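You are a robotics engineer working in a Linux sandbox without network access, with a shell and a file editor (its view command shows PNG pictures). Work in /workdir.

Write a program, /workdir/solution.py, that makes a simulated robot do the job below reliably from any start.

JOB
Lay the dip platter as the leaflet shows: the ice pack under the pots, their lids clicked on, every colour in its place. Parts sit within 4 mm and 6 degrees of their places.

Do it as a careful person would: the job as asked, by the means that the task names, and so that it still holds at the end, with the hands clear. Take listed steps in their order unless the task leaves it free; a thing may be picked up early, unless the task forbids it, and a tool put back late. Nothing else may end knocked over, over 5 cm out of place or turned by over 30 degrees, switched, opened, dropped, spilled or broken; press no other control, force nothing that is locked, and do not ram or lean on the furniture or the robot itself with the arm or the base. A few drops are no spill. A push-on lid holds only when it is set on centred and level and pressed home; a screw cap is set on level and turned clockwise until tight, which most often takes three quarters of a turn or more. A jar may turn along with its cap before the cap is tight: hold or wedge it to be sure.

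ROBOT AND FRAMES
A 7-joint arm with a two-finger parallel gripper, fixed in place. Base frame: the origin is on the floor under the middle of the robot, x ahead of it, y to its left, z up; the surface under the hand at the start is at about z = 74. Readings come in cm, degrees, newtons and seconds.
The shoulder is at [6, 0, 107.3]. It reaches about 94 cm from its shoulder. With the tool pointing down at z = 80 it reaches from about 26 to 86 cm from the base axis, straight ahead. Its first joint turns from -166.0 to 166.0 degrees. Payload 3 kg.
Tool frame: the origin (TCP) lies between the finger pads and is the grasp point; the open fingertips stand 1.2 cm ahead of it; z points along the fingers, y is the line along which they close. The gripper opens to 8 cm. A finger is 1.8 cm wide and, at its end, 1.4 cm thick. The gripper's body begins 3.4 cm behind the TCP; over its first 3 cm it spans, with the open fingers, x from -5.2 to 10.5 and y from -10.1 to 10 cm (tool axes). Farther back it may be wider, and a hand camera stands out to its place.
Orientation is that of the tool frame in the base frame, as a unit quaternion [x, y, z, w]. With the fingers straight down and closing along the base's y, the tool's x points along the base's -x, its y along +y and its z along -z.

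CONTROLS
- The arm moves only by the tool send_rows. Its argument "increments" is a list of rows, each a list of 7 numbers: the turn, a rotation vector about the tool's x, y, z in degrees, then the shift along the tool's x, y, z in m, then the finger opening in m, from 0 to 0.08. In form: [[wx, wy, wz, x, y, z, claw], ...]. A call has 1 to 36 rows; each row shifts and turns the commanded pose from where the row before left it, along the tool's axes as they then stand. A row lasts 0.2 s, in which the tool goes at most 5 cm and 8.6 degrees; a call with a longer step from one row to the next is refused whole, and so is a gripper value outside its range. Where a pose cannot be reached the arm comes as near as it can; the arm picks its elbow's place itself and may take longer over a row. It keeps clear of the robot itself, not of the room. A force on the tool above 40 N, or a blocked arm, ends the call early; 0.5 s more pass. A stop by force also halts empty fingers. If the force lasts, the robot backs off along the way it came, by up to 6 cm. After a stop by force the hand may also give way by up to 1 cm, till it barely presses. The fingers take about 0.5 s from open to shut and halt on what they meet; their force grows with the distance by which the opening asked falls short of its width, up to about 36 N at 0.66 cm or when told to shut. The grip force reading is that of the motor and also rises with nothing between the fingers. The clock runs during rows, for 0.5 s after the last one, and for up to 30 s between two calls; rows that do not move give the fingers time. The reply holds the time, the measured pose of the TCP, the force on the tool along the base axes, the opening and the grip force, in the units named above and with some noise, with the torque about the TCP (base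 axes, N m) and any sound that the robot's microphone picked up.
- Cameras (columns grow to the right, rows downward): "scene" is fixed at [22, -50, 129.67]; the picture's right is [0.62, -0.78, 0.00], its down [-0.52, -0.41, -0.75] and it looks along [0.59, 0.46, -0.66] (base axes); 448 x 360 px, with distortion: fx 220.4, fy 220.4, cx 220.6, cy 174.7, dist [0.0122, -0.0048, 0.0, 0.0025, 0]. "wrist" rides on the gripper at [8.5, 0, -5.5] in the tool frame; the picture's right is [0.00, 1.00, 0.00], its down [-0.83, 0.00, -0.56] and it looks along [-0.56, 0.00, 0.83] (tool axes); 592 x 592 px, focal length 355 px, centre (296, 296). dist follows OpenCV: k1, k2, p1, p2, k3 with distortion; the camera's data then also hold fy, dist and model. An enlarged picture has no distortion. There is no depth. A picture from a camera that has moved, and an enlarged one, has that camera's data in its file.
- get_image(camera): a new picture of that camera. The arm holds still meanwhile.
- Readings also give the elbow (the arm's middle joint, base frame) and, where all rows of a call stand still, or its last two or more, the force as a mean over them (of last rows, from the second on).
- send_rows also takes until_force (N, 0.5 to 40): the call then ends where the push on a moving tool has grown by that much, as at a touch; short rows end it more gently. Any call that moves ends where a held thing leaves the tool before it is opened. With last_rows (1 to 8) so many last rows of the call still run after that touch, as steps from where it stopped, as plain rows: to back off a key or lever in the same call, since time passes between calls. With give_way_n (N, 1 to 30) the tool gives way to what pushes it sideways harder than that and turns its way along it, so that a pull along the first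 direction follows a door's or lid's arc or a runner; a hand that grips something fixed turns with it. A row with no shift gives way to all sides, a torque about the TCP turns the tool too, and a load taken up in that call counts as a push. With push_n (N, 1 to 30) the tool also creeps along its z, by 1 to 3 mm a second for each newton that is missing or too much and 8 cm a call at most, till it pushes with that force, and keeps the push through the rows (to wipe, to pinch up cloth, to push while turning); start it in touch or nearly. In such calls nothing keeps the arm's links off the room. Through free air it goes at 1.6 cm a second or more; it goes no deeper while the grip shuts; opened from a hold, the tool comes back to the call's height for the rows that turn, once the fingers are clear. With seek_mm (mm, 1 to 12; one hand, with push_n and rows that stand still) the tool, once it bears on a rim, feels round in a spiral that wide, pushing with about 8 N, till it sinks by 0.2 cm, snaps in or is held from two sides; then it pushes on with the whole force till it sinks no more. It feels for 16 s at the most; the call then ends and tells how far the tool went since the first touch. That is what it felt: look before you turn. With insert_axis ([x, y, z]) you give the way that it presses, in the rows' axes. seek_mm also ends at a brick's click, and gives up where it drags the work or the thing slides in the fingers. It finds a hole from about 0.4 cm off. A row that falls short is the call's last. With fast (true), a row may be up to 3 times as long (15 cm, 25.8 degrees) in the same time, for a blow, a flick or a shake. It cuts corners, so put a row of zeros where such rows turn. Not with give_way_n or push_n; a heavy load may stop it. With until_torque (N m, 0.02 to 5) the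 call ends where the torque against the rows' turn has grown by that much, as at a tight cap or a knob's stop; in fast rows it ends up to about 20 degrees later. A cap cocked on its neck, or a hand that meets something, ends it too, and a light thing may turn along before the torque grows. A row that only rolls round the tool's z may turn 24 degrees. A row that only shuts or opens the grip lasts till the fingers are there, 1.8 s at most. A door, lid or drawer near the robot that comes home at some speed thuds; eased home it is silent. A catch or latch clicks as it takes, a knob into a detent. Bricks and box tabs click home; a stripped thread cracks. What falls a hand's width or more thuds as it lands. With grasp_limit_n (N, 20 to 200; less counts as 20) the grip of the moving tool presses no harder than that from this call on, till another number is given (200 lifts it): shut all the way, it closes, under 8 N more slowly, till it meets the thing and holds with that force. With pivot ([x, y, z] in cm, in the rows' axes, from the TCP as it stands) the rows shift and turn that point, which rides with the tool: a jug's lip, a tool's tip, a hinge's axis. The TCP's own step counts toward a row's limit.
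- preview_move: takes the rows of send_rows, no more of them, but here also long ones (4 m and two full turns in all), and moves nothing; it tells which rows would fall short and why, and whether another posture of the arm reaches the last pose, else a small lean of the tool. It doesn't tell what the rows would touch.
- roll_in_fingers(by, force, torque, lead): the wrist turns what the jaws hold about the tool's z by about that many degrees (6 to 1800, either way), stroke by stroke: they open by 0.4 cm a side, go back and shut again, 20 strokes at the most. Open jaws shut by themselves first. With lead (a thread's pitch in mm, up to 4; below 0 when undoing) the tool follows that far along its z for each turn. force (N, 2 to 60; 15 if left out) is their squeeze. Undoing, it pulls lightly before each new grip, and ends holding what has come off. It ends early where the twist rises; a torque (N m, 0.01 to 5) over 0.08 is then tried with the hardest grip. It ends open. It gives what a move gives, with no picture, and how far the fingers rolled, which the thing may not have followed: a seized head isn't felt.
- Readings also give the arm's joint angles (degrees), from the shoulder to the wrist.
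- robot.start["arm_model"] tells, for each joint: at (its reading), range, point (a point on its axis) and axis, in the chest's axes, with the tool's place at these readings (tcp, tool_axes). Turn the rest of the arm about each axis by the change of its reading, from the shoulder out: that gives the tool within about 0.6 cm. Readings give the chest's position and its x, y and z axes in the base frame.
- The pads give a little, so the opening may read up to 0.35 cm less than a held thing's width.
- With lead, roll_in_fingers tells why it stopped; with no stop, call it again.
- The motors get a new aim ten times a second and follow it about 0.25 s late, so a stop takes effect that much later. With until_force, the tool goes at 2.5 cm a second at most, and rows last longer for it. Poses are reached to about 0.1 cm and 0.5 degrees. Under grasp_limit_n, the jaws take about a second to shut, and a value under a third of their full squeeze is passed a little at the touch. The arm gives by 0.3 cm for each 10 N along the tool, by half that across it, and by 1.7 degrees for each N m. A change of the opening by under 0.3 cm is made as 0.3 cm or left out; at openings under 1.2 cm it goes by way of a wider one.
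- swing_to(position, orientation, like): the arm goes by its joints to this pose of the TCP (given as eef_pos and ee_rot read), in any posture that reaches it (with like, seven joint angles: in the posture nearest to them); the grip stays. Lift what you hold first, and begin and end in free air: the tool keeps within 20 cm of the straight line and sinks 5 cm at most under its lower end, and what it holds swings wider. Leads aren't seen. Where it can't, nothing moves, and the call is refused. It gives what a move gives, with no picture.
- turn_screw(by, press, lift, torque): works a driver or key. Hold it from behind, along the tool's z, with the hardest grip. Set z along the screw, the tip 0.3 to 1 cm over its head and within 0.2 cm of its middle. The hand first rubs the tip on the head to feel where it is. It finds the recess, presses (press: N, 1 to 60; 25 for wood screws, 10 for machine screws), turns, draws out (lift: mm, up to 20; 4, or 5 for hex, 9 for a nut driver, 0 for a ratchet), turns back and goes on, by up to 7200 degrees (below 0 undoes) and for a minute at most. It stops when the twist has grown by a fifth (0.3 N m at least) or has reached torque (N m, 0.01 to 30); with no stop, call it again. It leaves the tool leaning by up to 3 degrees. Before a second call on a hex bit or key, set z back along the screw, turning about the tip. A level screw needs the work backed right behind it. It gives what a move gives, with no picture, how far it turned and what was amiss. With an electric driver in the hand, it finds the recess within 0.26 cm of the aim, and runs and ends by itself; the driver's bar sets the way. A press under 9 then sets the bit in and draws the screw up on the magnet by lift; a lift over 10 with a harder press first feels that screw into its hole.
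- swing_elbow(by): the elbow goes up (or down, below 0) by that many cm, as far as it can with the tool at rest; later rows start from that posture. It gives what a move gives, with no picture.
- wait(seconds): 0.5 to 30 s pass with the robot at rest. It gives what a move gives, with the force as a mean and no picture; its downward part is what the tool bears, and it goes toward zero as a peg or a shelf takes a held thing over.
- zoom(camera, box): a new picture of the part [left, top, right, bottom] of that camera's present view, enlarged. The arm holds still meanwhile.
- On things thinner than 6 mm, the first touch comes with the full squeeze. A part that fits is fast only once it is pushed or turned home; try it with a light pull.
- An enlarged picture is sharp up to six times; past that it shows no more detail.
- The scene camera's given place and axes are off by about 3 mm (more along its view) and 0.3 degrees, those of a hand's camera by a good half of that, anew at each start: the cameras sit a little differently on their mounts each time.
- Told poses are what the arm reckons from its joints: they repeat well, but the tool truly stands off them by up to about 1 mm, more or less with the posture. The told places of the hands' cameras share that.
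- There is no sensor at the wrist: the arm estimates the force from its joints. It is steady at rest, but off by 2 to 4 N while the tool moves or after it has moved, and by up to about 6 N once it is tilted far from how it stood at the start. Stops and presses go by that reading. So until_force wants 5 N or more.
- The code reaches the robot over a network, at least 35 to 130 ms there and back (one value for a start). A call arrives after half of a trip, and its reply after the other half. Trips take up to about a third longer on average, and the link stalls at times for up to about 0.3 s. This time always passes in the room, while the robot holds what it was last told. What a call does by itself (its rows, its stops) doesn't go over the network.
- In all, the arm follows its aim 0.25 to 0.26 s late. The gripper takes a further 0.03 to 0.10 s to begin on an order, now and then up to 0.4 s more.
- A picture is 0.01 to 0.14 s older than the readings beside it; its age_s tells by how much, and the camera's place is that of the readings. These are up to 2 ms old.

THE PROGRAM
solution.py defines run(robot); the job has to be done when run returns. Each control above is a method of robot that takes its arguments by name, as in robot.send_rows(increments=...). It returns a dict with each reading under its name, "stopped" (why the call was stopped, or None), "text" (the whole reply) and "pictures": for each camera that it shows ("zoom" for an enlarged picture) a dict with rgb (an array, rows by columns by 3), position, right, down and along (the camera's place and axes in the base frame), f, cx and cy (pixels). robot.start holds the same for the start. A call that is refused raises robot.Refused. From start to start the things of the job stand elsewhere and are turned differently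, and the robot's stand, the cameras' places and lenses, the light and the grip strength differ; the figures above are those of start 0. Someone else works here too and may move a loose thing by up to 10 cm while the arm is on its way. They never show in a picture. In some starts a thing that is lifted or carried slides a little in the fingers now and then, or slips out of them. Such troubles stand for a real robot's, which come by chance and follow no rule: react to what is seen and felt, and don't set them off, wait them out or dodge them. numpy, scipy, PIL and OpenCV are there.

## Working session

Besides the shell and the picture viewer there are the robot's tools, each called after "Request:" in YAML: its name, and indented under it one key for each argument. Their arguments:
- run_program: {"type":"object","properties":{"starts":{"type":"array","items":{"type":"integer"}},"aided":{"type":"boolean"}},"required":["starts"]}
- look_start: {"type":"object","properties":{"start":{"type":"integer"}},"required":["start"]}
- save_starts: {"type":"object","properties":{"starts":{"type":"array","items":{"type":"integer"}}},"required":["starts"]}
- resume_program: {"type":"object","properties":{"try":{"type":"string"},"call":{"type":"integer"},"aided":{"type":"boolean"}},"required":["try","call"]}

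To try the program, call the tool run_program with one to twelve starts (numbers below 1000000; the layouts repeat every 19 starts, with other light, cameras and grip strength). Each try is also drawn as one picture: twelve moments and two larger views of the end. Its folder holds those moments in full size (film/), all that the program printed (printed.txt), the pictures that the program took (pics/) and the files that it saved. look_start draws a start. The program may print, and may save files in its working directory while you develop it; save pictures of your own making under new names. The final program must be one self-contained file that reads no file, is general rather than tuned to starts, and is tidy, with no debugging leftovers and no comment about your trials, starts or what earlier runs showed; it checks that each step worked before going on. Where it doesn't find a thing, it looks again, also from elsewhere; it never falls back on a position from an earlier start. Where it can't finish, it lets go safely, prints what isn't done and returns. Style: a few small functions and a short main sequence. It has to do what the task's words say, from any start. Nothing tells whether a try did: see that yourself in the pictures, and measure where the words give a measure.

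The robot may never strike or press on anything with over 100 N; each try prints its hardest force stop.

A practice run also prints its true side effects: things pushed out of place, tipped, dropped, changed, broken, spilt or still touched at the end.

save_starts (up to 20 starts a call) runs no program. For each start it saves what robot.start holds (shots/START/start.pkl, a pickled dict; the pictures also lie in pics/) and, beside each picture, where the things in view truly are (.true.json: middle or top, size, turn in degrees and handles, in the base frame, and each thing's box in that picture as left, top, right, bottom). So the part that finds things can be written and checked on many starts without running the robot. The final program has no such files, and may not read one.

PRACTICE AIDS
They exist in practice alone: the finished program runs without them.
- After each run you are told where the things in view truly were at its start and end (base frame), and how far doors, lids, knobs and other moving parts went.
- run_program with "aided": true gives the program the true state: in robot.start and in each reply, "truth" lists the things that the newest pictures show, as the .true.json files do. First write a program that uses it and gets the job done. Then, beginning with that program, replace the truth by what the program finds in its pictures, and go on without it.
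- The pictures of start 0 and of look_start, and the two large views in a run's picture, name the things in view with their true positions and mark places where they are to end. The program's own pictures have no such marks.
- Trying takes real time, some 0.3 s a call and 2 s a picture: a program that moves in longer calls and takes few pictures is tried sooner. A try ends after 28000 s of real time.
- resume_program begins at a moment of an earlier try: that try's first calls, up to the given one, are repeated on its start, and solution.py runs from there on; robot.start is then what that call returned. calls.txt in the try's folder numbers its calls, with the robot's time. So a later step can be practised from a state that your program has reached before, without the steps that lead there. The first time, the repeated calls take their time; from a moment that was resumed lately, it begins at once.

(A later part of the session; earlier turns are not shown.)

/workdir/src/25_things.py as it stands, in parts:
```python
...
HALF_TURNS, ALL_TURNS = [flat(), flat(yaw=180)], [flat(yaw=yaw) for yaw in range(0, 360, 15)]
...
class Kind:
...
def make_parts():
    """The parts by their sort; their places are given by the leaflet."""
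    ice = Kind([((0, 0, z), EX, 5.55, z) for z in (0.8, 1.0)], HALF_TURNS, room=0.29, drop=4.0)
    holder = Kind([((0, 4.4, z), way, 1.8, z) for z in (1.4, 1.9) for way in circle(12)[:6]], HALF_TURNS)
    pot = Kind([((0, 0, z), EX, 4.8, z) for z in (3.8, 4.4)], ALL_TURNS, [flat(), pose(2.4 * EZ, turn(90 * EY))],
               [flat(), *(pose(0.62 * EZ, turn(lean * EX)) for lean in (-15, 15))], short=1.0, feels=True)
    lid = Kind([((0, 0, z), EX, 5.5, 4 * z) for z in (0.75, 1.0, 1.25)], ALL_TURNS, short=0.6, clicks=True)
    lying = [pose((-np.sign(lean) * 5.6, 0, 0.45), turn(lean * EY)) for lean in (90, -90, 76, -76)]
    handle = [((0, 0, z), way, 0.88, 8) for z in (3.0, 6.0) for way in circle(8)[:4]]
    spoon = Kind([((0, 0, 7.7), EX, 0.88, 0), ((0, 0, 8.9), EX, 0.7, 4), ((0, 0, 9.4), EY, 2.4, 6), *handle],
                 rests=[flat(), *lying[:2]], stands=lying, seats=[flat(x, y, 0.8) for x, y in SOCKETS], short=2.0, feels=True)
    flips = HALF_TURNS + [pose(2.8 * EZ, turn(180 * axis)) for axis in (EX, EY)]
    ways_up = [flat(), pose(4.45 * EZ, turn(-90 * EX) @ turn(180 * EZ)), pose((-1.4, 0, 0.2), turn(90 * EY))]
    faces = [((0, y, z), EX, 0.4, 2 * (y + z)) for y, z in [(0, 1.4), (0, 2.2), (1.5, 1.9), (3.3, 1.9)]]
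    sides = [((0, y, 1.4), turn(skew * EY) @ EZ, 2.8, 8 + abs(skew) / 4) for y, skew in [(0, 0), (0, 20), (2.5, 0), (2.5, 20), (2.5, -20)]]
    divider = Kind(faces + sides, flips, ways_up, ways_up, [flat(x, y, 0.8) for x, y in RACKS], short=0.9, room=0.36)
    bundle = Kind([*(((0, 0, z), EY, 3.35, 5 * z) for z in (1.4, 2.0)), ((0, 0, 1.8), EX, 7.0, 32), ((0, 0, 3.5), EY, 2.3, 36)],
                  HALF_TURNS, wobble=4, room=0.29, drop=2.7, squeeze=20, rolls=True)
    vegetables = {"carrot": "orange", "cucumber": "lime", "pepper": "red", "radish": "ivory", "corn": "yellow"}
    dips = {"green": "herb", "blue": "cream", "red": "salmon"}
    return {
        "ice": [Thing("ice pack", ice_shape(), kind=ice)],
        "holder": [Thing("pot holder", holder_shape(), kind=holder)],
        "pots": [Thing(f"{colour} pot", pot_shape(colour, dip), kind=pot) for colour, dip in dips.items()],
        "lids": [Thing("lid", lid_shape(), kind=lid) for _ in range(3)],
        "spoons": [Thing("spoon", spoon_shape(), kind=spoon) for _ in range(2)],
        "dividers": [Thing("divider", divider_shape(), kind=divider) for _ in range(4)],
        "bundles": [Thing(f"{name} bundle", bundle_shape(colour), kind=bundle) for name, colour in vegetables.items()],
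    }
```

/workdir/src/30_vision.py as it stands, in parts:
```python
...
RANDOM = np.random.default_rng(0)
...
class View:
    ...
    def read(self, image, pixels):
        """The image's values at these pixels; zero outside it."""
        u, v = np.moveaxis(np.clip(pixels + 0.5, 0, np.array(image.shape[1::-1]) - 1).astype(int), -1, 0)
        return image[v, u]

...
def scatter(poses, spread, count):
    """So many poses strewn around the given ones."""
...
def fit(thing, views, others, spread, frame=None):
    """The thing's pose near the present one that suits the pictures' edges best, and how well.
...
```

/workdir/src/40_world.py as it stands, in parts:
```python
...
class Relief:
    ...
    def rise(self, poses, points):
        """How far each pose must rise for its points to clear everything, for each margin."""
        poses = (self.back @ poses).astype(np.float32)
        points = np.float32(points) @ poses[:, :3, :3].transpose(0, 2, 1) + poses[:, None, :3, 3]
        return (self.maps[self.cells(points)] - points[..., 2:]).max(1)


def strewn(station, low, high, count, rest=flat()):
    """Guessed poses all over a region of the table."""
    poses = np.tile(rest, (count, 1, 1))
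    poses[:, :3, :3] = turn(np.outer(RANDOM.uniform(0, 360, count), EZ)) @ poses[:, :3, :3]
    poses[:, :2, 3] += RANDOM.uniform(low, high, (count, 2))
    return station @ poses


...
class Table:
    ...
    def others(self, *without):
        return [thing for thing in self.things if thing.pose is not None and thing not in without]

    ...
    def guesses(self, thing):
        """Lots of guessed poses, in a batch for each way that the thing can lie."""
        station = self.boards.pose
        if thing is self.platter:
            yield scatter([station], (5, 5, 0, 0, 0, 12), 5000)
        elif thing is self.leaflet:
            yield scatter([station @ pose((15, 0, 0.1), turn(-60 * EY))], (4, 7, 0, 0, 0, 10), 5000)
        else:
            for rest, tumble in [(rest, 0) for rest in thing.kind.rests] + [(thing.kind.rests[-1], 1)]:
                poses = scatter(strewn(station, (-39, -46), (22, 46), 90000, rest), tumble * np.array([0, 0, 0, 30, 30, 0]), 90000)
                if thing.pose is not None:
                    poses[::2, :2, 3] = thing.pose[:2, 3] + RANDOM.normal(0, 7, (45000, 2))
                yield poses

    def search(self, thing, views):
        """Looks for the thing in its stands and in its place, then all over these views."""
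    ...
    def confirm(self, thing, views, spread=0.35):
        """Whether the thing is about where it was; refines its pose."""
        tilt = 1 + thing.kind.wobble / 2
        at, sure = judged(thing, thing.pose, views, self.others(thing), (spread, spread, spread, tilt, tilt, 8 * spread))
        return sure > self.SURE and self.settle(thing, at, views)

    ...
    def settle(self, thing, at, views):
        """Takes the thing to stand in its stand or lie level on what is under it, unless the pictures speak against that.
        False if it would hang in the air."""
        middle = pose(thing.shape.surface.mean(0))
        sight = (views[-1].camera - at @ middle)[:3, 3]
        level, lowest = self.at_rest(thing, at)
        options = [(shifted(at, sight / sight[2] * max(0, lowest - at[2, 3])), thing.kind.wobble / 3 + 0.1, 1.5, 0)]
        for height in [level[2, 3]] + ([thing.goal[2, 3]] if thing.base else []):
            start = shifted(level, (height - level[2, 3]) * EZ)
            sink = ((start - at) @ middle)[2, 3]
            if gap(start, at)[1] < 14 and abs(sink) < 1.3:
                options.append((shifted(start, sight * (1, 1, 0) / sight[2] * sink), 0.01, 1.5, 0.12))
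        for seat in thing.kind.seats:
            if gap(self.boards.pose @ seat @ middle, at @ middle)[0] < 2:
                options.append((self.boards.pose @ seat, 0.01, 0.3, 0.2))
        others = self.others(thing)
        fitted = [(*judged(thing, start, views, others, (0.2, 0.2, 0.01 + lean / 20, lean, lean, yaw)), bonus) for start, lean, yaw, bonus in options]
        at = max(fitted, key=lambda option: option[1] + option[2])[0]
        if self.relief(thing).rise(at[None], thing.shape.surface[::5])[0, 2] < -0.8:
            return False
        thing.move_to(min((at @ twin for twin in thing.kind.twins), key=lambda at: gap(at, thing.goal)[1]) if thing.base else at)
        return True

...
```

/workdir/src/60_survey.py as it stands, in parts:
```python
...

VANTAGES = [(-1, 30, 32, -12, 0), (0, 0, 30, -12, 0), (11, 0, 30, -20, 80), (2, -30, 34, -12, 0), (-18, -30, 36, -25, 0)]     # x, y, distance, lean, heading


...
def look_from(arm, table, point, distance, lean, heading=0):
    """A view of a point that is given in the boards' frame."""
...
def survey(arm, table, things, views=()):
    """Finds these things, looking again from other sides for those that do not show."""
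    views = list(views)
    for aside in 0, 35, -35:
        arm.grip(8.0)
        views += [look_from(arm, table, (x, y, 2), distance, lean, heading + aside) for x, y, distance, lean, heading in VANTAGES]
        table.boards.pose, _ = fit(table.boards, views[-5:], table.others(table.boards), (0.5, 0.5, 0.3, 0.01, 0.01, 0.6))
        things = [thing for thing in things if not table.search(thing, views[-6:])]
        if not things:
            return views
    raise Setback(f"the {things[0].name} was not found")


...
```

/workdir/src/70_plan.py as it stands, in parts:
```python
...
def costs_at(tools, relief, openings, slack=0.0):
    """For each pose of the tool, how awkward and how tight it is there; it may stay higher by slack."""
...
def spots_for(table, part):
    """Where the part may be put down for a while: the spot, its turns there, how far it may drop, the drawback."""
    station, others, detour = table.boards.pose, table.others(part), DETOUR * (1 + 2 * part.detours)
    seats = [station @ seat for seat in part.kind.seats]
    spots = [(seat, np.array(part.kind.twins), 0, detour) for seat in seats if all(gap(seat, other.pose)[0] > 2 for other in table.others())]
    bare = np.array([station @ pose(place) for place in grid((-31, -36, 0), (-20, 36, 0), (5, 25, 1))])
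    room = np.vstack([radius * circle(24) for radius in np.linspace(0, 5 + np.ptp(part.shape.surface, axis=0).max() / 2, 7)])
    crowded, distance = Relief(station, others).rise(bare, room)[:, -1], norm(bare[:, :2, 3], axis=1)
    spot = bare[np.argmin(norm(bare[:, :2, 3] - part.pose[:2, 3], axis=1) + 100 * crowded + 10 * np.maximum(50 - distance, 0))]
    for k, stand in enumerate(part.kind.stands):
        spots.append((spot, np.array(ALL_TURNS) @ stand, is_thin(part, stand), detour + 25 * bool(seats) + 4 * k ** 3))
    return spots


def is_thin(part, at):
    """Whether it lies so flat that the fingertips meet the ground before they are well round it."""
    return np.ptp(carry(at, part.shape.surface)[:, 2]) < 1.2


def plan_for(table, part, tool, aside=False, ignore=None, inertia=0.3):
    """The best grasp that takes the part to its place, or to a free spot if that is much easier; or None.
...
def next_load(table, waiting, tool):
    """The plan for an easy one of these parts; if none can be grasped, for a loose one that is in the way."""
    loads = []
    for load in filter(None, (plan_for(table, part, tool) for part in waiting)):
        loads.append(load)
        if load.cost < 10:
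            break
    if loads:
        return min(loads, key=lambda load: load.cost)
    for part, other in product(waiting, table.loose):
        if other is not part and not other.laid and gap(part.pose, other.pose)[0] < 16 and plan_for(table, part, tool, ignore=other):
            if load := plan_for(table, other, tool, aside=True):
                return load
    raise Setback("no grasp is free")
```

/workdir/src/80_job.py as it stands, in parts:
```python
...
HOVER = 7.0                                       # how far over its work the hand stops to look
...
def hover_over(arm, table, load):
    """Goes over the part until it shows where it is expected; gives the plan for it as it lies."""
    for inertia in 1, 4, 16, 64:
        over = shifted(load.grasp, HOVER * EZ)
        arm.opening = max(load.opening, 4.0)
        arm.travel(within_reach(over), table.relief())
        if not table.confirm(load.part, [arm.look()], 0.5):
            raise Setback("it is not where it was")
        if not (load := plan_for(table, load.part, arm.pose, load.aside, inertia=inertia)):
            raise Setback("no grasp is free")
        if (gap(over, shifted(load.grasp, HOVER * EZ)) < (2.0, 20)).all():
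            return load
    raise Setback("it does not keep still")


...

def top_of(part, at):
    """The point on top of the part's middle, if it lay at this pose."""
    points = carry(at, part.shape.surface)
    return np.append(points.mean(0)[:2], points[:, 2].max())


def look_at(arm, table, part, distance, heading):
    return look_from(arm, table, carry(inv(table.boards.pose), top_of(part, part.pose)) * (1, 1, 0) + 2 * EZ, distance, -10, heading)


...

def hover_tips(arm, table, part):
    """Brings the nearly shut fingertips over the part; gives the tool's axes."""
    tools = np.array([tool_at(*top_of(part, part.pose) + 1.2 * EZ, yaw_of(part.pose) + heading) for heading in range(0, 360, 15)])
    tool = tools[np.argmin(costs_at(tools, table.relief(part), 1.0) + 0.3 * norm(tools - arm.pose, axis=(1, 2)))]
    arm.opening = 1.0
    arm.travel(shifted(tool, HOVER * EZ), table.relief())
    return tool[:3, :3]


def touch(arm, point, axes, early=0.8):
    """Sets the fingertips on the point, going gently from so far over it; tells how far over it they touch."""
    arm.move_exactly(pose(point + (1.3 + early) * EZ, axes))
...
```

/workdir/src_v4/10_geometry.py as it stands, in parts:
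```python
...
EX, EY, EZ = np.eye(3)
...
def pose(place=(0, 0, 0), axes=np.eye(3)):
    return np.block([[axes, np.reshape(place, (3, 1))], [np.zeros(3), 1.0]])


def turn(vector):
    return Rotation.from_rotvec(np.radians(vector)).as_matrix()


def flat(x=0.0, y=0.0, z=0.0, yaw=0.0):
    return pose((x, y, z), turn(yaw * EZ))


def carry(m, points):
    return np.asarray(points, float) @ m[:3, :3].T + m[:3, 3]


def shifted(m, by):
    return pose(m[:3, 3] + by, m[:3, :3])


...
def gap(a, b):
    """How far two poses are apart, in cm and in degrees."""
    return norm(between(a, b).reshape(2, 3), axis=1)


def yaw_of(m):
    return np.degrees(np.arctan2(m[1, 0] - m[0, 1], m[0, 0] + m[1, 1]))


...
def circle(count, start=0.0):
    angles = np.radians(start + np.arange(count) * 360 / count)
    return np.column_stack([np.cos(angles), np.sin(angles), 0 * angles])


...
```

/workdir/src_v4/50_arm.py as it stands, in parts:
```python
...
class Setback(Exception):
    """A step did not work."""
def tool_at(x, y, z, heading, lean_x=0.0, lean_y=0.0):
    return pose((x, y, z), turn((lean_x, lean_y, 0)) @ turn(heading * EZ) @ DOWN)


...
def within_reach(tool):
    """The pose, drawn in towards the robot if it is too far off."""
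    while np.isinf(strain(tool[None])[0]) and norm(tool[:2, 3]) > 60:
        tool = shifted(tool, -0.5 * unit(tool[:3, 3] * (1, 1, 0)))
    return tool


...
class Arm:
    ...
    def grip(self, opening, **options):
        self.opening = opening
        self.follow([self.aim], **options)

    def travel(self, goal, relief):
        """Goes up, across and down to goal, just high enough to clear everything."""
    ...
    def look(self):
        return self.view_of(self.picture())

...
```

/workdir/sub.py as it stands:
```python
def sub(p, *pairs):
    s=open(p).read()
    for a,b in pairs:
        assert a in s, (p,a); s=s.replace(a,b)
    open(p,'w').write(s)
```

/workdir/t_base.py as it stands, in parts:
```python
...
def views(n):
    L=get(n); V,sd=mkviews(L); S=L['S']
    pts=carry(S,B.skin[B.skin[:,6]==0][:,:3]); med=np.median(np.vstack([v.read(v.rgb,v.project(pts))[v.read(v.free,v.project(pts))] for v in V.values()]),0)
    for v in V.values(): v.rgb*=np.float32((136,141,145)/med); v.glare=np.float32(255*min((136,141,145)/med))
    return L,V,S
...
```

```bash
cd /workdir && cat hooks.py drops.py build.sh mk_resume.py dev.py t_lost.py sub.py; ls runs | tail -40
```

```text
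# ================= DEV HOOKS =================
import pickle as _pk, time as _tm, traceback as _tb
np.set_printoptions(precision=2, suppress=True, linewidth=200)
_D = dict(n=0, truth=[], arm=None, table=None, t0=_tm.time(), calls=0, clock=0)
_LOG = []
def _log(*a): _LOG.append('%3d c%d t%.0f ' % (_D['n'], _D['calls'], _D['clock']) + ' '.join(str(x) for x in a))
def _tname(t): return {'dip spoon':'spoon','white divider':'divider','clear pot lid':'lid','red pepper bundle':'pepper bundle','white radish bundle':'radish bundle','baby corn bundle':'corn bundle','bamboo platter':'platter'}.get(t['name'], t['name'].replace(' dip', ''))
_H = {'platter':4.8,'ice pack':1.8,'pot holder':2.8,'lid':1.4,'spoon':11.2,'divider':2.8}
def _err(thing, at=None):
    at = thing.pose if at is None else at
    c = [t for t in _D['truth'] if _tname(t) == thing.name]
    if not c or at is None: return ''
    mid = carry(at, (0, 0, _H.get(thing.name, 5.2 if 'pot' in thing.name else 3.45) / 2)); t = min(c, key=lambda t: norm(mid - t['centre']))
    if norm(mid - t['centre']) > 4: return '(true far %s)' % np.array(t['centre'])
    S = _D['table'].boards.pose
    return 'ERR %s yaw %.1f tilt %.0f/%.0f' % ((mid - t['centre']) @ S[:3, :3], (yaw_of(at) - t['yaw'] - 90 + 90) % 180 - 90, np.degrees(np.arccos(min(1, at[2, 2]))), t['tilt'])
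def _st(at): return None if at is None else (inv(_D['table'].boards.pose) @ at)[:3, 3]
class _Robot:
    def __init__(s, r): s.r, s.start, s.Refused = r, r.start, r.Refused
    def __getattr__(s, k):
        def call(**kw):
            rep = getattr(s.r, k)(**kw); _D['calls'] += 1; _D['clock'] = rep.get('clock', _D['clock'])
            _D['text'] = rep.get('text', '')
            if k == 'get_image': _D['truth'] = rep.get('truth', [])
            if rep.get('stopped') or rep.get('heard'): _log('   ', k, str(rep.get('stopped'))[:50], rep.get('heard'), 'F', rep.get('wrist_force'), 'w', rep.get('width'), _st(pose(rep['eef_pos'])) if _D['table'].boards.pose is not None else '')
            return rep
        return call
def _wrap(owner, name, after=None, before=None):
    f = getattr(owner, name) if owner else globals()[name]
    def g(*a, **k):
        if before: before(*a, **k)
        try: r = f(*a, **k)
        except Setback as e:
            _log('  !!', name, e); raise
        if after: after(r, *a, **k)
        return r
    setattr(owner, name, g) if owner else globals().__setitem__(name, g)
def _pic(r, arm):
    _D['n'] += 1; t = _D['table']
    _pk.dump(dict(pic={k: v for k, v in r.items() if k != 'rgb'}, jpg=cv2.imencode('.png', r['rgb'])[1], fix=arm.camera_fix, mount=arm.mount, gain=arm.gain, width=arm.width, truth=_D['truth'],
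                  poses=[x.pose for x in t.things], places=[(x.base and t.things.index(x.base), x.place) for x in t.things], load=arm.load and (t.things.index(arm.load.part), arm.load.pose, None)), open('v%03d.pkl' % _D['n'], 'wb'))
_wrap(Arm, 'picture', _pic)
_wrap(Arm, '__init__', lambda r, a, *k: _D.update(arm=a))
_wrap(Table, '__init__', lambda r, t: _D.update(table=t))
_wrap(None, 'judged', lambda r, *a: _D['js'].append(round(float(r[1]), 2)))
_D['js'] = []
def _js(): j = _D['js'][-8:]; _D['js'] = []; return j
_wrap(Table, 'search', lambda r, t, th, v: _log('search', th.name, r, _js(), _st(th.pose), _err(th)))
_wrap(Table, 'confirm', lambda r, t, th, *a: _log('confirm', th.name, r, _js(), _st(th.pose), _err(th), 'off %.2f %.1f' % tuple(misplacement(th)) if th.base and misplacement(th)[0] < 3 else ''))
_wrap(None, 'plan_for', lambda r, t, p, *a, **k: _log('plan', p.name, *(['NONE'] if r is None else ['PARK' if r.spot is not None else '', 'pick', stance(r.grasp)[3:].round(), 'put', stance(r.target)[3:].round(), 'open %.1f' % r.opening])))
_wrap(None, 'in_hand', lambda r, *a: _D['js'].append(round(float(r[1]), 2)))
_wrap(None, 'follow_slide', lambda r, l, v: _log('  inhand', _js()[-6:], 'SLID %s' % between(_D['was'], l.pose) if l.view is v else '', 'w', _D['arm'].width, _err(l.part)), lambda l, v: _D.update(was=l.pose))
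_wrap(None, 'fit', lambda r, *a: _D.update(q=r[1]))
_wrap(None, 'go_in', lambda r, a, l, *k: _log('  go_in', r, 'dz %.2f' % (a.pose - l.target)[2, 3]))
_wrap(None, 'rub', lambda r, a, s: _log('  rub', np.array(s)[-1], _st(a.pose), a.force))
_wrap(Arm, 'feel_in', lambda r, a: _log('  FEEL sank %.2f' % r, _D['text'][:160].replace('\n', ' ')))
_wrap(None, 'check', lambda r, a, t, p: _log('CHECK', p.name, 'off %.2f %.1f' % tuple(misplacement(p))))
_wrap(None, 'find_base', lambda r, t, p, v: _log('  base', r, 'q %.2f' % _D['q'], 'vis %.2f' % edges_in_view(v, p.base, [v.hand, *t.others(p.base)])[-1], _st(p.base.pose), _err(p.base)))
_wrap(Arm, 'lower', lambda r, a, *k: _log('  lower', k, 'left %.2f' % r, 'F', a.force))
_wrap(Arm, 'move_exactly', lambda r, a, g: gap(a.pose, g)[0] > 0.06 and _log('  exact', between(g, a.pose)))
for _n in ('press_on', 'lies_flat', 'recover', 'survey', 'draw_home', 'look_over', 'put_aside'): _wrap(None, _n, None, (lambda n: lambda *a, **k: _log(n))(_n))
_run = run
for _n in ('pick_up', 'put_down', 'hover_over'): _wrap(None, _n)
def run(robot):
    try: _run(_Robot(robot))
    except Exception: print(_tb.format_exc()[-900:]); _log(_tb.format_exc())
    finally:
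        print('pics', _D['n'], 'calls', _D['calls'], 'real %.0f' % (_tm.time() - _D['t0']))
        open('log.txt', 'w').write('\n'.join(_LOG) + '\n')

# ---- deliberate drops
_R = np.random.default_rng()
_follow = Arm.follow
def _dfollow(arm, path, **o):
    k = _D.get('count')
    if arm.load and k is not None:
        if k < len(path) and not o:
            _D['count'] = None; part = arm.load.part; part._dropped = getattr(part, '_dropped', 0) + 1
            path = list(path[:k + 2])
            steps = [(between(a, b).reshape(2, 3) @ a[:3, :3]) for a, b in zip([arm.aim, *path], path)]
            rows = [[*sw, *sh / 100, (0 if i < k else min(arm.width + 0.7, 8)) / 100] for i, (sh, sw) in enumerate(steps)]
            arm.note(arm.robot.send_rows(increments=np.array(rows + [[0] * 6 + rows[-1][-1:]] * 2).tolist())); arm.aim = arm.pose
            _log('DROP', part.name, _st(arm.pose @ arm.load.pose))
            part.pose, arm.load = arm.pose @ arm.load.pose, None
            raise Setback('dropped on purpose')
        _D['count'] = k - len(path)
    return _follow(arm, path, **o)
Arm.follow = _dfollow
def _arm_drop(r, arm, table, load):
    if not getattr(load.part, '_dropped', 0) and _R.random() < _DROP.get(load.part.name.split()[-1], 0): _D['count'] = int(_R.integers(0, 22))
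_wrap(None, 'pick_up', _arm_drop)
_wrap(None, 'follow_slide', None, lambda *a: _D.update(count=None))
_lay_all = lay_all
def lay_all(arm, table, parts):
    try: _lay_all(arm, table, parts)
    except Setback as e:
        _log('FAILED', e); print('FAILED', e)
        if arm.load or parts[0].name in ('ice pack', 'pot holder') or 'pot' in parts[0].name: raise
def look_over(arm, table): return True
#!/bin/sh
cd /workdir; cat src/[0-9]*.py > solution.py
[ "$1" = dev ] && cat hooks.py >> solution.py
[ -n "$2" ] && { echo "_DROP = dict($2)" >> solution.py; cat drops.py >> solution.py; }
python undefined.py; wc -l solution.py
"""usage: mk_resume.py RUN PIC exp.py : dev build that takes its state from a picture of an earlier run"""
import sys, pickle, glob, base64, os
run, n, exp = sys.argv[1], int(sys.argv[2]), sys.argv[3]
d = pickle.load(open(glob.glob(f'/workdir/runs/{run}*')[0] + '/v%03d.pkl' % n, 'rb'))
d = {k: v for k, v in d.items() if k not in ('jpg', 'pic', 'truth')}
os.system('./build.sh dev >/dev/null')
with open('solution.py', 'a') as f:
    f.write('\nimport base64\n_S = _pk.loads(base64.b64decode(%r))\n' % base64.b64encode(pickle.dumps(d)))
    f.write('''
def _state(robot):
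    arm = Arm.__new__(Arm); _D['arm'] = arm; table = Table()
    arm.robot, arm.load, arm.heard = robot, None, ''
    arm.note(robot.wait(seconds=0.5)); arm.aim = arm.pose; arm.opening = round(arm.width, 1)
    arm.mount, arm.camera_fix, arm.gain, arm.squeeze = _S['mount'], _S['fix'], _S['gain'], 32
    for t, p, (b, pl) in zip(table.things, _S['poses'], _S['places']):
        t.pose, t.place = p, pl; t.base = None if b is None else table.things[b]
    for sort in ('pots', 'bundles'):
        if table.parts[sort][0].base: table.parts[sort].sort(key=lambda t: t.place[1, 3])
    for t in table.things:
        if t.base: t.base.fitting.append(t); t.laid = bool(in_place(t))
    if _S['load']:
        k, at, seen = _S['load']; part = table.things[k]
        twin = min(part.kind.twins, key=lambda w: gap(part.goal @ w @ inv(at), arm.pose)[1])
        arm.load = Load(part, at, arm.width, arm.width + 1, twin); arm.opening = 0.0; arm.load.view = arm.look()
    return arm, table
def _run(robot): experiment(*_state(robot))
''')
    f.write(open(exp).read())
import glob, pickle, json, time, sys, os
for f in sorted(glob.glob('/workdir/src/[0-9]*.py')): exec(compile(open(f).read(), f, 'exec'))
from PIL import Image
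from logs import get
np.set_printoptions(precision=2, suppress=True, linewidth=170)
CAM = pose((8.5,0,-5.5), np.array([[0,1,0],[-0.8267,0,-0.5626],[-0.5626,0,0.8267]]).T)
def overlay(view, things, others=(), scale=2):
    im = cv2.resize(np.clip(view.rgb,0,255).astype(np.uint8), None, fx=scale, fy=scale, interpolation=cv2.INTER_CUBIC)
    for t in things:
        eye = carry(inv(t.pose), view.camera[:3,3]); p, w, ok, _ = t.shape.outline(eye)
        ok &= ~t.shape.hides(eye, p, -0.05); P = carry(t.pose, p[ok])
        P = P[~view.hidden(P, [o for o in list(things)+list(others) if o is not t] + [view.hand]*(t.name!='fingers'))]
        for a in view.project(P):
            if abs(a).max() < 3000: cv2.circle(im, tuple(np.round(((a+.5)*scale-.5)*16).astype(int)), 20, (255,0,255), -1, cv2.LINE_AA, 4)
    return im
def sheet(ims, cols=2, out='view/m.png'):
    h, w = ims[0].shape[:2]; W = np.zeros((h*((len(ims)+cols-1)//cols), w*cols, 3), np.uint8)
    for i, im in enumerate(ims): W[i//cols*h:i//cols*h+h, i%cols*w:i%cols*w+w] = im
    Image.fromarray(W).save(out)
def truth(layout):
    T = []
    for f in ('scene', 'wrist'):
        for t in json.load(open(f'/workdir/shots/{layout}/pics/000_{f}.true.json'))['things']:
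            if not any(t['name']==u['name'] and t['centre']==u['centre'] for u in T): T.append(t)
    return T
def start_of(layout): return pickle.load(open(f'/workdir/shots/{layout}/start.pkl','rb'))
def reading(s): return pose(s['eef_pos'], Rotation.from_quat(s['ee_rot']).as_matrix())
def tpose(t): return flat(t['centre'][0], t['centre'][1], t['foot_top_z'][0], t['yaw']+90)
def load_v(run, n):
    d = pickle.load(open(glob.glob(f'/workdir/runs/{run}*')[0] + '/v%03d.pkl' % n, 'rb')); pic = dict(d['pic'], rgb=cv2.imdecode(d['jpg'], 1))
    cam = camera_of(pic); v = View(pic, cam @ d['fix'], cam @ inv(d['mount']), d['width'], d['gain']); tb = Table()
    for t, p, (b, pl) in zip(tb.things, d['poses'], d['places']):
        t.pose, t.place = p, pl; t.base = None if b is None else tb.things[b]
    return v, tb, d
def crop(v, point, half, size=400, im=None, scale=1):
    c = v.project(np.array(point, float)); im = np.clip(v.rgb, 0, 255).astype(np.uint8) if im is None else im
    k = size / (2 * half); M = np.array([[k / scale, 0, size / 2 - k * c[0]], [0, k / scale, size / 2 - k * c[1]]])
    return cv2.warpAffine(im, M, (size, size), flags=cv2.INTER_CUBIC)
exec(open('dev.py').read())
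TN={'dip spoon':'spoon','white divider':'divider','clear pot lid':'lid','red pepper bundle':'pepper bundle','white radish bundle':'radish bundle','baby corn bundle':'corn bundle','bamboo platter':'platter'}
H={'platter':4.8,'ice pack':1.8,'pot holder':2.8,'lid':1.4,'spoon':11.2,'divider':2.8}
def err(T,thing,S):
    c=[t for t in T if TN.get(t['name'],t['name'].replace(' dip',''))==thing.name]
    if not c: return 'no truth'
    mid=carry(thing.pose,(0,0,H.get(thing.name,5.2 if 'pot' in thing.name else 3.45)/2)); t=min(c,key=lambda t:norm(mid-t['centre']))
    return 'at %s ERR %s tilt %.0f/%.0f'%(carry(inv(S),mid),(mid-t['centre'])@S[:3,:3],np.degrees(np.arccos(min(1,thing.pose[2,2]))),t['tilt'])
_j=judged; J=[]
def judged(*a):
    r=_j(*a); J.append(round(float(r[1]),2)); return r
def setup(run,pics,refs,first):
    L=[load_v(run,n) for n in pics]; tb=L[-1][1]; tb0=load_v(run,first)[1]
    tb.first_views=[load_v(run,n)[0] for n in refs]; tb.first_finds=tb0.loose
    for t in tb.things:
        if t.base: t.base.fitting.append(t); t.laid=bool(in_place(t))
    return [l[0] for l in L],tb,sum((l[2]['truth'] for l in L),[])
def trial(run,pics,k,refs=(4,5,6,7),first=8):
    vs,tb,T=setup(run,pics,refs,first); th=tb.things[k]; th.laid=False; J.clear(); t0=time.time()
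    r=tb.search(th,vs); print(run,pics[0],th.name,r,J,err(T,th,tb.boards.pose),'%.0fs'%(time.time()-t0),flush=True)
    return vs,tb,th
if __name__=='__main__' and len(sys.argv)==1:
    v,tb,d=load_v('022_start67',107); print([(i,t.name,carry(inv(tb.boards.pose),t.pose[:3,3]).round()) for i,t in enumerate(tb.things) if t.name in('spoon','divider')])
    for run,p,k in [('022_start67',76,11),('022_start67',86,12),('022_start67',104,11),('022_start65',100,16),('022_start65',108,16)]:
        trial(run,list(range(p,p+4)),k)
def sub(p, *pairs):
    s=open(p).read()
    for a,b in pairs:
        assert a in s, (p,a); s=s.replace(a,b)
    open(p,'w').write(s)
007_start28
008_start0
009_start0
010_start0
011_start0
012_start0
013_start0
014_start0
015_start29
015_start30
015_start31
015_start32
015_start33
015_start34
015_start35
015_start36
015_start37
016_start0
017_start39
017_start40
017_start46
017_start48
018_start48
019_start48
020_start39
020_start40
020_start46
020_start48
021_start39
021_start41
021_start44
021_start48
022_start42
022_start43
022_start65
022_start67
023_start38
023_start45
023_start49
023_start52
```

View /workdir/start0/pics/000_scene.png

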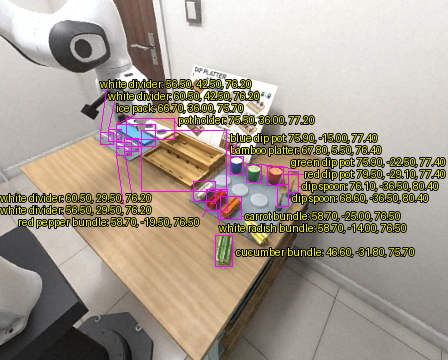

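```bash
cd /workdir && for r in runs/02[0123]*; do echo $r; grep -h -E "(search|confirm) ice" $r/log.txt | head -4 | sed -E 's/\[[0-9., ]+\] \[/[/' | cut -c1-150; done 2>/dev/null | head -90
```

```text
runs/020_start39
  7 c27 t40 search ice pack True [-1.39 30.47  0.8 ] ERR [-0.14  0.13 -0.18] yaw 0.2 tilt 0/0
  9 c35 t83 confirm ice pack True [-1.44 30.51  0.91] ERR [-0.19  0.17 -0.06] yaw 0.3 tilt 0/0 
 12 c53 t106 confirm ice pack True [4.84 0.01 0.8 ] ERR [-0.17  0.18 -0.18] yaw 0.6 tilt 0/0 off 0.15 0.6
 13 c63 t130 confirm ice pack True [ 4.84 -0.25  0.79] ERR [ 0.03  0.22 -0.18] yaw 0.3 tilt 0/0 off 0.26 0.0
runs/020_start40
  7 c27 t42 search ice pack True [-1.38 30.47  0.8 ] ERR [-0.05  0.02 -0.04] yaw 0.0 tilt 0/0
  9 c35 t85 confirm ice pack True [-1.41 30.58  0.8 ] ERR [-0.08  0.12 -0.04] yaw -0.1 tilt 0/0 
 12 c55 t111 confirm ice pack True [ 4.93 -0.12  0.79] ERR [-0.01  0.03 -0.05] yaw -0.3 tilt 0/0 off 0.11 0.7
 13 c65 t131 confirm ice pack True [ 5.1  -0.28  0.8 ] ERR [ 0.06 -0.03 -0.04] yaw 0.2 tilt 0/0 off 0.28 1.1
runs/020_start46
  7 c27 t40 search ice pack True [-1.39 30.43  0.8 ] ERR [-0.01 -0.1  -0.04] yaw -0.1 tilt 0/0
  9 c35 t83 confirm ice pack True [-1.41 30.6   0.81] ERR [-0.03  0.07 -0.04] yaw 0.2 tilt 0/0 
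 12 c53 t107 confirm ice pack True [4.87 0.01 0.8 ] ERR [-0.05  0.23 -0.04] yaw 0.4 tilt 0/0 off 0.09 0.4
 13 c61 t127 confirm ice pack True [ 4.86 -0.19  0.73] ERR [ 0.15  0.11 -0.11] yaw 0.1 tilt 0/0 off 0.34 0.1
runs/020_start48
  7 c27 t43 search ice pack True [-1.36 30.46  0.8 ] ERR [-0.06 -0.21 -0.09] yaw -0.1 tilt 0/0
  9 c35 t86 confirm ice pack True [-1.3  30.44  0.81] ERR [ 0.   -0.23 -0.08] yaw 0.0 tilt 0/0 
 12 c54 t117 confirm ice pack True [-2.15 29.81  5.72] (true far [28.8 72.8 75.7]) 
 12 c54 t117 confirm ice pack True [-2.09 29.19  5.64] (true far [28.8 72.8 75.7]) 
runs/021_start39
  7 c27 t40 search ice pack True [-1.38 30.48  0.8 ] ERR [-0.14  0.14 -0.16] yaw 0.2 tilt 0/0
  9 c35 t83 confirm ice pack True [-1.44 30.6   0.8 ] ERR [-0.2   0.26 -0.15] yaw 0.3 tilt 0/0 
 12 c55 t108 confirm ice pack True [ 4.75 -0.21  0.8 ] ERR [-0.16  0.16 -0.15] yaw 0.2 tilt 0/0 off 0.31 0.1
 13 c66 t128 confirm ice pack True [ 4.88 -0.24  0.81] ERR [-0.03  0.13 -0.15] yaw 0.1 tilt 0/0 off 0.24 0.0
runs/021_start41
  7 c27 t41 search ice pack True [-1.41 30.45  0.8 ] ERR [0.03 0.01 0.  ] yaw -0.1 tilt 0/0
  9 c35 t84 confirm ice pack True [-1.5  30.59  0.81] ERR [-0.07  0.15  0.01] yaw 0.4 tilt 0/0 
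 12 c55 t111 confirm ice pack True [ 4.91 -0.01  0.8 ] ERR [-0.03  0.16 -0.  ] yaw 0.6 tilt 0/0 off 0.02 0.5
runs/021_start44
  7 c27 t39 search ice pack True [-1.4  30.49  0.8 ] ERR [-0.01  0.1  -0.  ] yaw 0.1 tilt 0/0
 17 c69 t134 confirm ice pack True [-1.32 30.46  0.8 ] ERR [0.09 0.1  0.03] yaw 0.1 tilt 0/0 
 19 c79 t153 search ice pack True [-1.41 30.45  0.8 ] ERR [0.01 0.09 0.03] yaw 0.1 tilt 0/0
 19 c79 t153 confirm ice pack True [-1.39 30.45  0.77] ERR [ 0.02  0.09 -0.01] yaw 0.1 tilt 0/0 
runs/021_start48
  7 c27 t43 search ice pack True [-1.35 30.45  0.8 ] ERR [-0.06 -0.23 -0.09] yaw -0.0 tilt 0/0
  9 c35 t86 confirm ice pack True [-1.28 30.46  0.8 ] ERR [ 0.01 -0.23 -0.09] yaw 0.1 tilt 0/0 
 12 c55 t113 confirm ice pack True [ 4.83 -0.15  0.8 ] ERR [-0.01 -0.3  -0.09] yaw -0.1 tilt 0/0 off 0.23 0.0
 13 c64 t131 confirm ice pack True [ 4.84 -0.08  0.8 ] ERR [ 0.01 -0.23 -0.09] yaw 0.1 tilt 0/0 off 0.30 0.1
runs/022_start42
  7 c27 t42 search ice pack True [-1.39 30.46  0.8 ] ERR [0.08 0.1  0.01] yaw 0.0 tilt 0/0
  9 c35 t85 confirm ice pack True [-1.49 30.73  0.82] ERR [-0.02  0.36  0.03] yaw 0.2 tilt 0/0 
 12 c55 t111 confirm ice pack True [ 4.78 -0.09  0.8 ] ERR [-0.04  0.24  0.01] yaw 0.2 tilt 0/0 off 0.19 0.2
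runs/022_start43
  7 c27 t40 search ice pack True [-1.36 30.46  0.8 ] ERR [-0.09  0.1  -0.08] yaw 0.0 tilt 0/0
  9 c35 t83 confirm ice pack True [-1.42 30.62  0.8 ] ERR [-0.16  0.26 -0.08] yaw 0.2 tilt 0/0 
 12 c53 t107 confirm ice pack True [ 4.79 -0.21  0.8 ] ERR [-0.19  0.15 -0.08] yaw 0.7 tilt 0/0 off 0.26 0.6
runs/022_start65
  7 c27 t43 search ice pack True [-1.37 30.44  0.8 ] ERR [ 0.08 -0.28 -0.12] yaw -0.1 tilt 0/0
  9 c35 t87 confirm ice pack True [-1.33 30.57  0.81] ERR [ 0.11 -0.15 -0.11] yaw -0.0 tilt 0/0 
 12 c54 t112 confirm ice pack True [5.23 0.01 0.81] ERR [ 0.06  0.05 -0.11] yaw -0.3 tilt 0/0 off 0.25 0.8
 23 c134 t238 confirm ice pack True [ 5.39 -0.09  0.86] ERR [ 0.22 -0.05 -0.07] yaw -0.5 tilt 0/0 off 0.30 0.6
runs/022_start67
  7 c27 t43 search ice pack True [-1.37 30.44  0.8 ] ERR [-0.06 -0.   -0.15] yaw 0.0 tilt 0/0
  9 c35 t86 confirm ice pack True [-1.45 30.62  0.8 ] ERR [-0.15  0.18 -0.15] yaw 0.0 tilt 0/0 
 12 c55 t113 confirm ice pack True [ 4.87 -0.07  0.8 ] ERR [-0.18  0.03 -0.15] yaw -0.6 tilt 0/0 off 0.13 0.4
runs/023_start38
  8 c31 t46 search ice pack True [-1.39 30.45  0.81] ERR [-0.04  0.06 -0.07] yaw 0.2 tilt 0/0
 10 c39 t89 confirm ice pack True [-1.37 30.67  0.81] ERR [-0.02  0.28 -0.07] yaw 0.2 tilt 0/0 
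 16 c71 t134 search ice pack True [-1.16 30.53  0.83] ERR [-0.02  0.05 -0.07] yaw 0.2 tilt 0/0
 18 c79 t156 confirm ice pack True [-1.1  30.56  0.83] ERR [ 0.04  0.08 -0.07] yaw 0.3 tilt 0/0 
runs/023_start45
  8 c31 t48 search ice pack True [-1.33 30.47  0.81] ERR [ 0.05  0.01 -0.  ] yaw -0.0 tilt 0/0
 10 c39 t91 confirm ice pack True [-1.43 30.71  0.82] ERR [-0.05  0.26  0.01] yaw -0.0 tilt 0/0 
 16 c72 t141 search ice pack True [4.38 4.41 3.07] ERR [ 0.   -0.01  0.07] yaw -0.7 tilt 12/12
 18 c80 t163 confirm ice pack True [4.34 4.38 3.1 ] ERR [ 0.01 -0.05  0.1 ] yaw -0.4 tilt 12/12 
runs/023_start49
  8 c31 t49 search ice pack True [-1.38 30.46  0.81] ERR [ 0.04 -0.02 -0.04] yaw 0.0 tilt 0/0
 10 c39 t92 confirm ice pack True [-1.48 30.5   0.82] ERR [-0.05  0.03 -0.03] yaw -0.0 tilt 0/0 
 16 c72 t140 search ice pack True [5.1  0.03 0.83] ERR [ 0.03 -0.05 -0.02] yaw -0.2 tilt 0/0
 18 c80 t162 confirm ice pack True [5.12 0.1  0.8 ] ERR [ 0.05  0.01 -0.04] yaw -0.1 tilt 0/0 off 0.20 0.1
runs/023_start52
  8 c31 t48 search ice pack True [-1.32 30.49  0.8 ] ERR [-0.04  0.13 -0.11] yaw 0.1 tilt 0/0
 10 c39 t91 confirm ice pack True [-1.38 30.8   0.81] ERR [-0.1   0.45 -0.1 ] yaw 0.1 tilt 0/0 
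 13 c57 t115 confirm ice pack True [ 4.88 -0.23  2.36] ERR [-0.05  0.57 -0.16] yaw 0.1 tilt 9/8 off 1.55 8.9
 14 c71 t137 confirm ice pack True [ 5.11 -0.33  2.55] ERR [0.03 0.24 1.6 ] yaw -1.1 tilt 17/0 off 1.71 17.3
```

```bash
cd /workdir && cp -r src src_v5 && cat > ed.py <<'EOF'
exec(open('sub.py').read())
sub('src/25_things.py',
 ('''    handle = [((0, 0, z), way, 0.88, 8) for z in (3.0, 6.0) for way in circle(8)[:4]]''',
  '''    handle = [((0, 0, z), way, 0.88, 7 + abs(z - 5) / 2) for z in (1.0, 3.0, 5.0, 6.5) for way in circle(16)[:8]]'''),
 ('''    bundle = Kind([*(((0, 0, z), EY, 3.35, 5 * z) for z in (1.4, 2.0)), ((0, 0, 1.8), EX, 7.0, 32), ((0, 0, 3.5), EY, 2.3, 36)],
                  HALF_TURNS,''',
  '''    flanks = [((x, 0, z), turn(skew * EX) @ EY, 3.35, 5 * z + 3 * x + abs(skew) / 2) for x, z, skew in product((0, 2.2), (1.4, 2.0), (0, -20, 20))]
    bundle = Kind([*flanks, ((0, 0, 1.8), EX, 7.0, 32), ((0, 0, 3.5), EY, 2.3, 36)],
                  HALF_TURNS,'''),
 ('''    faces = [((0, y, z)''', '''    faces = [((0, y, z)'''),
 ('''    divider = Kind(faces + sides, flips, ways_up, ways_up, ''', '''    divider = Kind(faces + sides, flips, ways_up, ways_up[:2], '''),
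)
sub('src/40_world.py',
 ('''            for rest, tumble in [(rest, 0) for rest in thing.kind.rests] + [(thing.kind.rests[-1], 1)]:
                poses = scatter(strewn(station, (-39, -46), (22, 46), 90000, rest), tumble * np.array([0, 0, 0, 30, 30, 0]), 90000)
                if thing.pose is not None:
                    poses[::2, :2, 3] = thing.pose[:2, 3] + RANDOM.normal(0, 7, (45000, 2))
                yield poses
''',
  '''            middle = pose(thing.shape.surface.mean(0))
            for rest, tumble in [(rest, 0) for rest in thing.kind.rests] + [(thing.kind.rests[-1], 1)]:
                poses = scatter(strewn(station, (-42, -46), (22, 46), 90000, rest @ middle), tumble * np.array([0, 0, 0, 30, 30, 0]), 90000)
                if thing.pose is not None:
                    poses[::2, :2, 3] = (thing.pose @ middle)[:2, 3] + RANDOM.normal(size=(45000, 2)) * RANDOM.choice((2.5, 7, 7), (45000, 1))
                yield poses @ inv(middle)
'''),
 ('''        at = max(fitted, key=lambda option: option[1] + option[2])[0]
''', '''        at = max(fitted, key=lambda option: option[1] + option[2])[0]
        if thing.kind.rolls:
            at = at @ middle @ pose(axes=turn(-np.degrees(np.arctan2(at[2, 1], at[2, 2])) * EX)) @ inv(middle)
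'''),
)
sub('src/60_survey.py',
 ('''VANTAGES = [(-1, 30, 32, -12, 0), (0, 0, 30, -12, 0), (11, 0, 30, -20, 80), (2, -30, 34, -12, 0), (-18, -30, 36, -25, 0)]     # x, y, distance, lean, heading
''', '''VANTAGES = [(-22, 24, 36, -25, 0), (-1, 30, 32, -12, 0), (0, 0, 30, -12, 0),      # x, y, distance, lean, heading
            (11, 0, 30, -20, 80), (2, -30, 34, -12, 0), (-18, -30, 36, -25, 0)]
'''),
 ('''    views = list(views)
    for aside in 0, 35, -35:
        arm.grip(8.0)
        views += [look_from(arm, table, (x, y, 2), distance, lean, heading + aside) for x, y, distance, lean, heading in VANTAGES]
        table.boards.pose, _ = fit(table.boards, views[-5:], table.others(table.boards), (0.5, 0.5, 0.3, 0.01, 0.01, 0.6))
        things = [thing for thing in things if not table.search(thing, views[-6:])]
''', '''    views = list(views)
    for aside in 0, 35, -35:
        arm.grip(8.0)
        new = [look_from(arm, table, (x, y, 2), distance, lean, heading + aside) for x, y, distance, lean, heading in VANTAGES]
        table.boards.pose, _ = fit(table.boards, new[1:], table.others(table.boards), (0.5, 0.5, 0.3, 0.01, 0.01, 0.6))
        things = [thing for thing in things if not table.search(thing, views[-2:] + new)]
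        views += new
'''),
)
sub('src/70_plan.py',
 ('''    for k, stand in enumerate(part.kind.stands):
        spots.append((spot, np.array(ALL_TURNS) @ stand, is_thin(part, stand), detour + 25 * bool(seats) + 4 * k ** 3))
''', '''    as_it_is = shifted(part.pose, -top_of(part, part.pose) * (1, 1, 0) - carry(part.pose, part.shape.surface)[:, 2].min() * EZ)
    for stand, cost in [*zip(part.kind.stands, (0, 4, 16, 16)), (as_it_is, 32)]:
        spots.append((spot, np.array(ALL_TURNS) @ stand, is_thin(part, stand), detour + 25 * bool(seats) + cost))
'''),
 ('''def is_thin(part, at):''', '''def top_of(part, at):
    """The point on top of the part's middle, if it lay at this pose."""
    points = carry(at, part.shape.surface)
    middle = points.mean(0)[:2]
    return np.append(middle, points[norm(points[:, :2] - middle, axis=1) < 1.5, 2].max())


def is_thin(part, at):'''),
 ('''    """The plan for an easy one of these parts; if none can be grasped, for a loose one that is in the way."""''',
  '''    """The plan for an easy one of these parts; if none can be grasped, for a loose one that is in the way; or None."""'''),
 ('''                return load
    raise Setback("no grasp is free")
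''', '''                return load
    return None


def freeing_slide(table, part, tool):
    """The shift along the ground that brings a part where it can be grasped, or else nearest to its place."""
    start, relief, options = part.pose, table.relief(part), []
    for way, far in product(circle(8, yaw_of(table.platter.pose)), (1.5, 3.5)):
        path = np.array([shifted(start, step * way) for step in np.linspace(0, far, 8)])
        rises = relief.rise(path, part.shape.surface[::3])[:, 0]
        part.pose = path[-1]
        load = rises.max() < max(rises[0], 0) + 0.3 and plan_for(table, part, tool)
        options.append((load.cost + far if load else 1000 * max(rises.max(), 0.3) + gap(part.pose, part.goal)[0], far * way))
    part.pose = start
    return min(options, key=lambda option: option[0])[1]
'''),
)
sub('src/80_job.py',
 ('''def top_of(part, at):
    """The point on top of the part's middle, if it lay at this pose."""
    points = carry(at, part.shape.surface)
    return np.append(points.mean(0)[:2], points[:, 2].max())


''', ''),
 ('''    for inertia in 1, 4, 16, 64:
        over = shifted(load.grasp, HOVER * EZ)
        arm.opening = max(load.opening, 4.0)
        arm.travel(within_reach(over), table.relief())
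        if not table.confirm(load.part, [arm.look()], 0.5):
''', '''    for inertia in 1, 4, 16, 64:
        over = shifted(load.grasp, HOVER * EZ)
        arm.opening = max(load.opening, 4.0)
        both_ends = [look_at(arm, table, load.part, 26, 0)] if load.part in table.parts["ice"] else []
        arm.travel(within_reach(over), table.relief())
        if not table.confirm(load.part, [*both_ends, arm.look()], 0.5):
'''),
 ('''def hover_tips(arm, table, part):
    """Brings the nearly shut fingertips over the part; gives the tool's axes."""
    tools = np.array([tool_at(*top_of(part, part.pose) + 1.2 * EZ, yaw_of(part.pose) + heading) for heading in range(0, 360, 15)])
    tool = tools[np.argmin(costs_at(tools, table.relief(part), 1.0) + 0.3 * norm(tools - arm.pose, axis=(1, 2)))]
    arm.opening = 1.0
    arm.travel(shifted(tool, HOVER * EZ), table.relief())
    return tool[:3, :3]
''', '''def hover_tips(arm, table, part):
    """Brings the nearly shut fingertips over the part; gives the tool's axes."""
    tip, arm.opening = pose(top_of(part, part.pose)), 0.2 if is_thin(part, part.pose) else 1.0
    tools = np.array([tip @ flat(yaw=yaw_of(table.platter.pose) + heading) @ tool_at(0, 0, 0, 0, 0, lean) @ flat(z=-1.2)
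                      for heading in range(0, 360, 15) for lean in (0, -20)])
    costs = costs_at(tools, table.relief(part), arm.opening) + 0.3 * norm(tools - arm.pose, axis=(1, 2))
    if np.isinf(costs.min()):
        raise Setback("the fingers cannot get at it")
    arm.travel(shifted(tools[costs.argmin()], HOVER * EZ), table.relief())
    return tools[costs.argmin(), :3, :3]
'''),
)
EOF
grep -n "hover_tips" src/*.py; grep -n "yaw_of(part.pose)" src/*.py
```

```text
src/80_job.py:183:def hover_tips(arm, table, part):
src/80_job.py:208:    axes, idle, lid.pressed = hover_tips(arm, table, lid), arm.force[2], True
src/80_job.py:221:    flat_down = touch(arm, top_of(pack, pack.goal), hover_tips(arm, table, pack), 2.5) < 0.33
src/80_job.py:230:    hover_tips(arm, table, part)
src/80_job.py:185:    tools = np.array([tool_at(*top_of(part, part.pose) + 1.2 * EZ, yaw_of(part.pose) + heading) for heading in range(0, 360, 15)])
```

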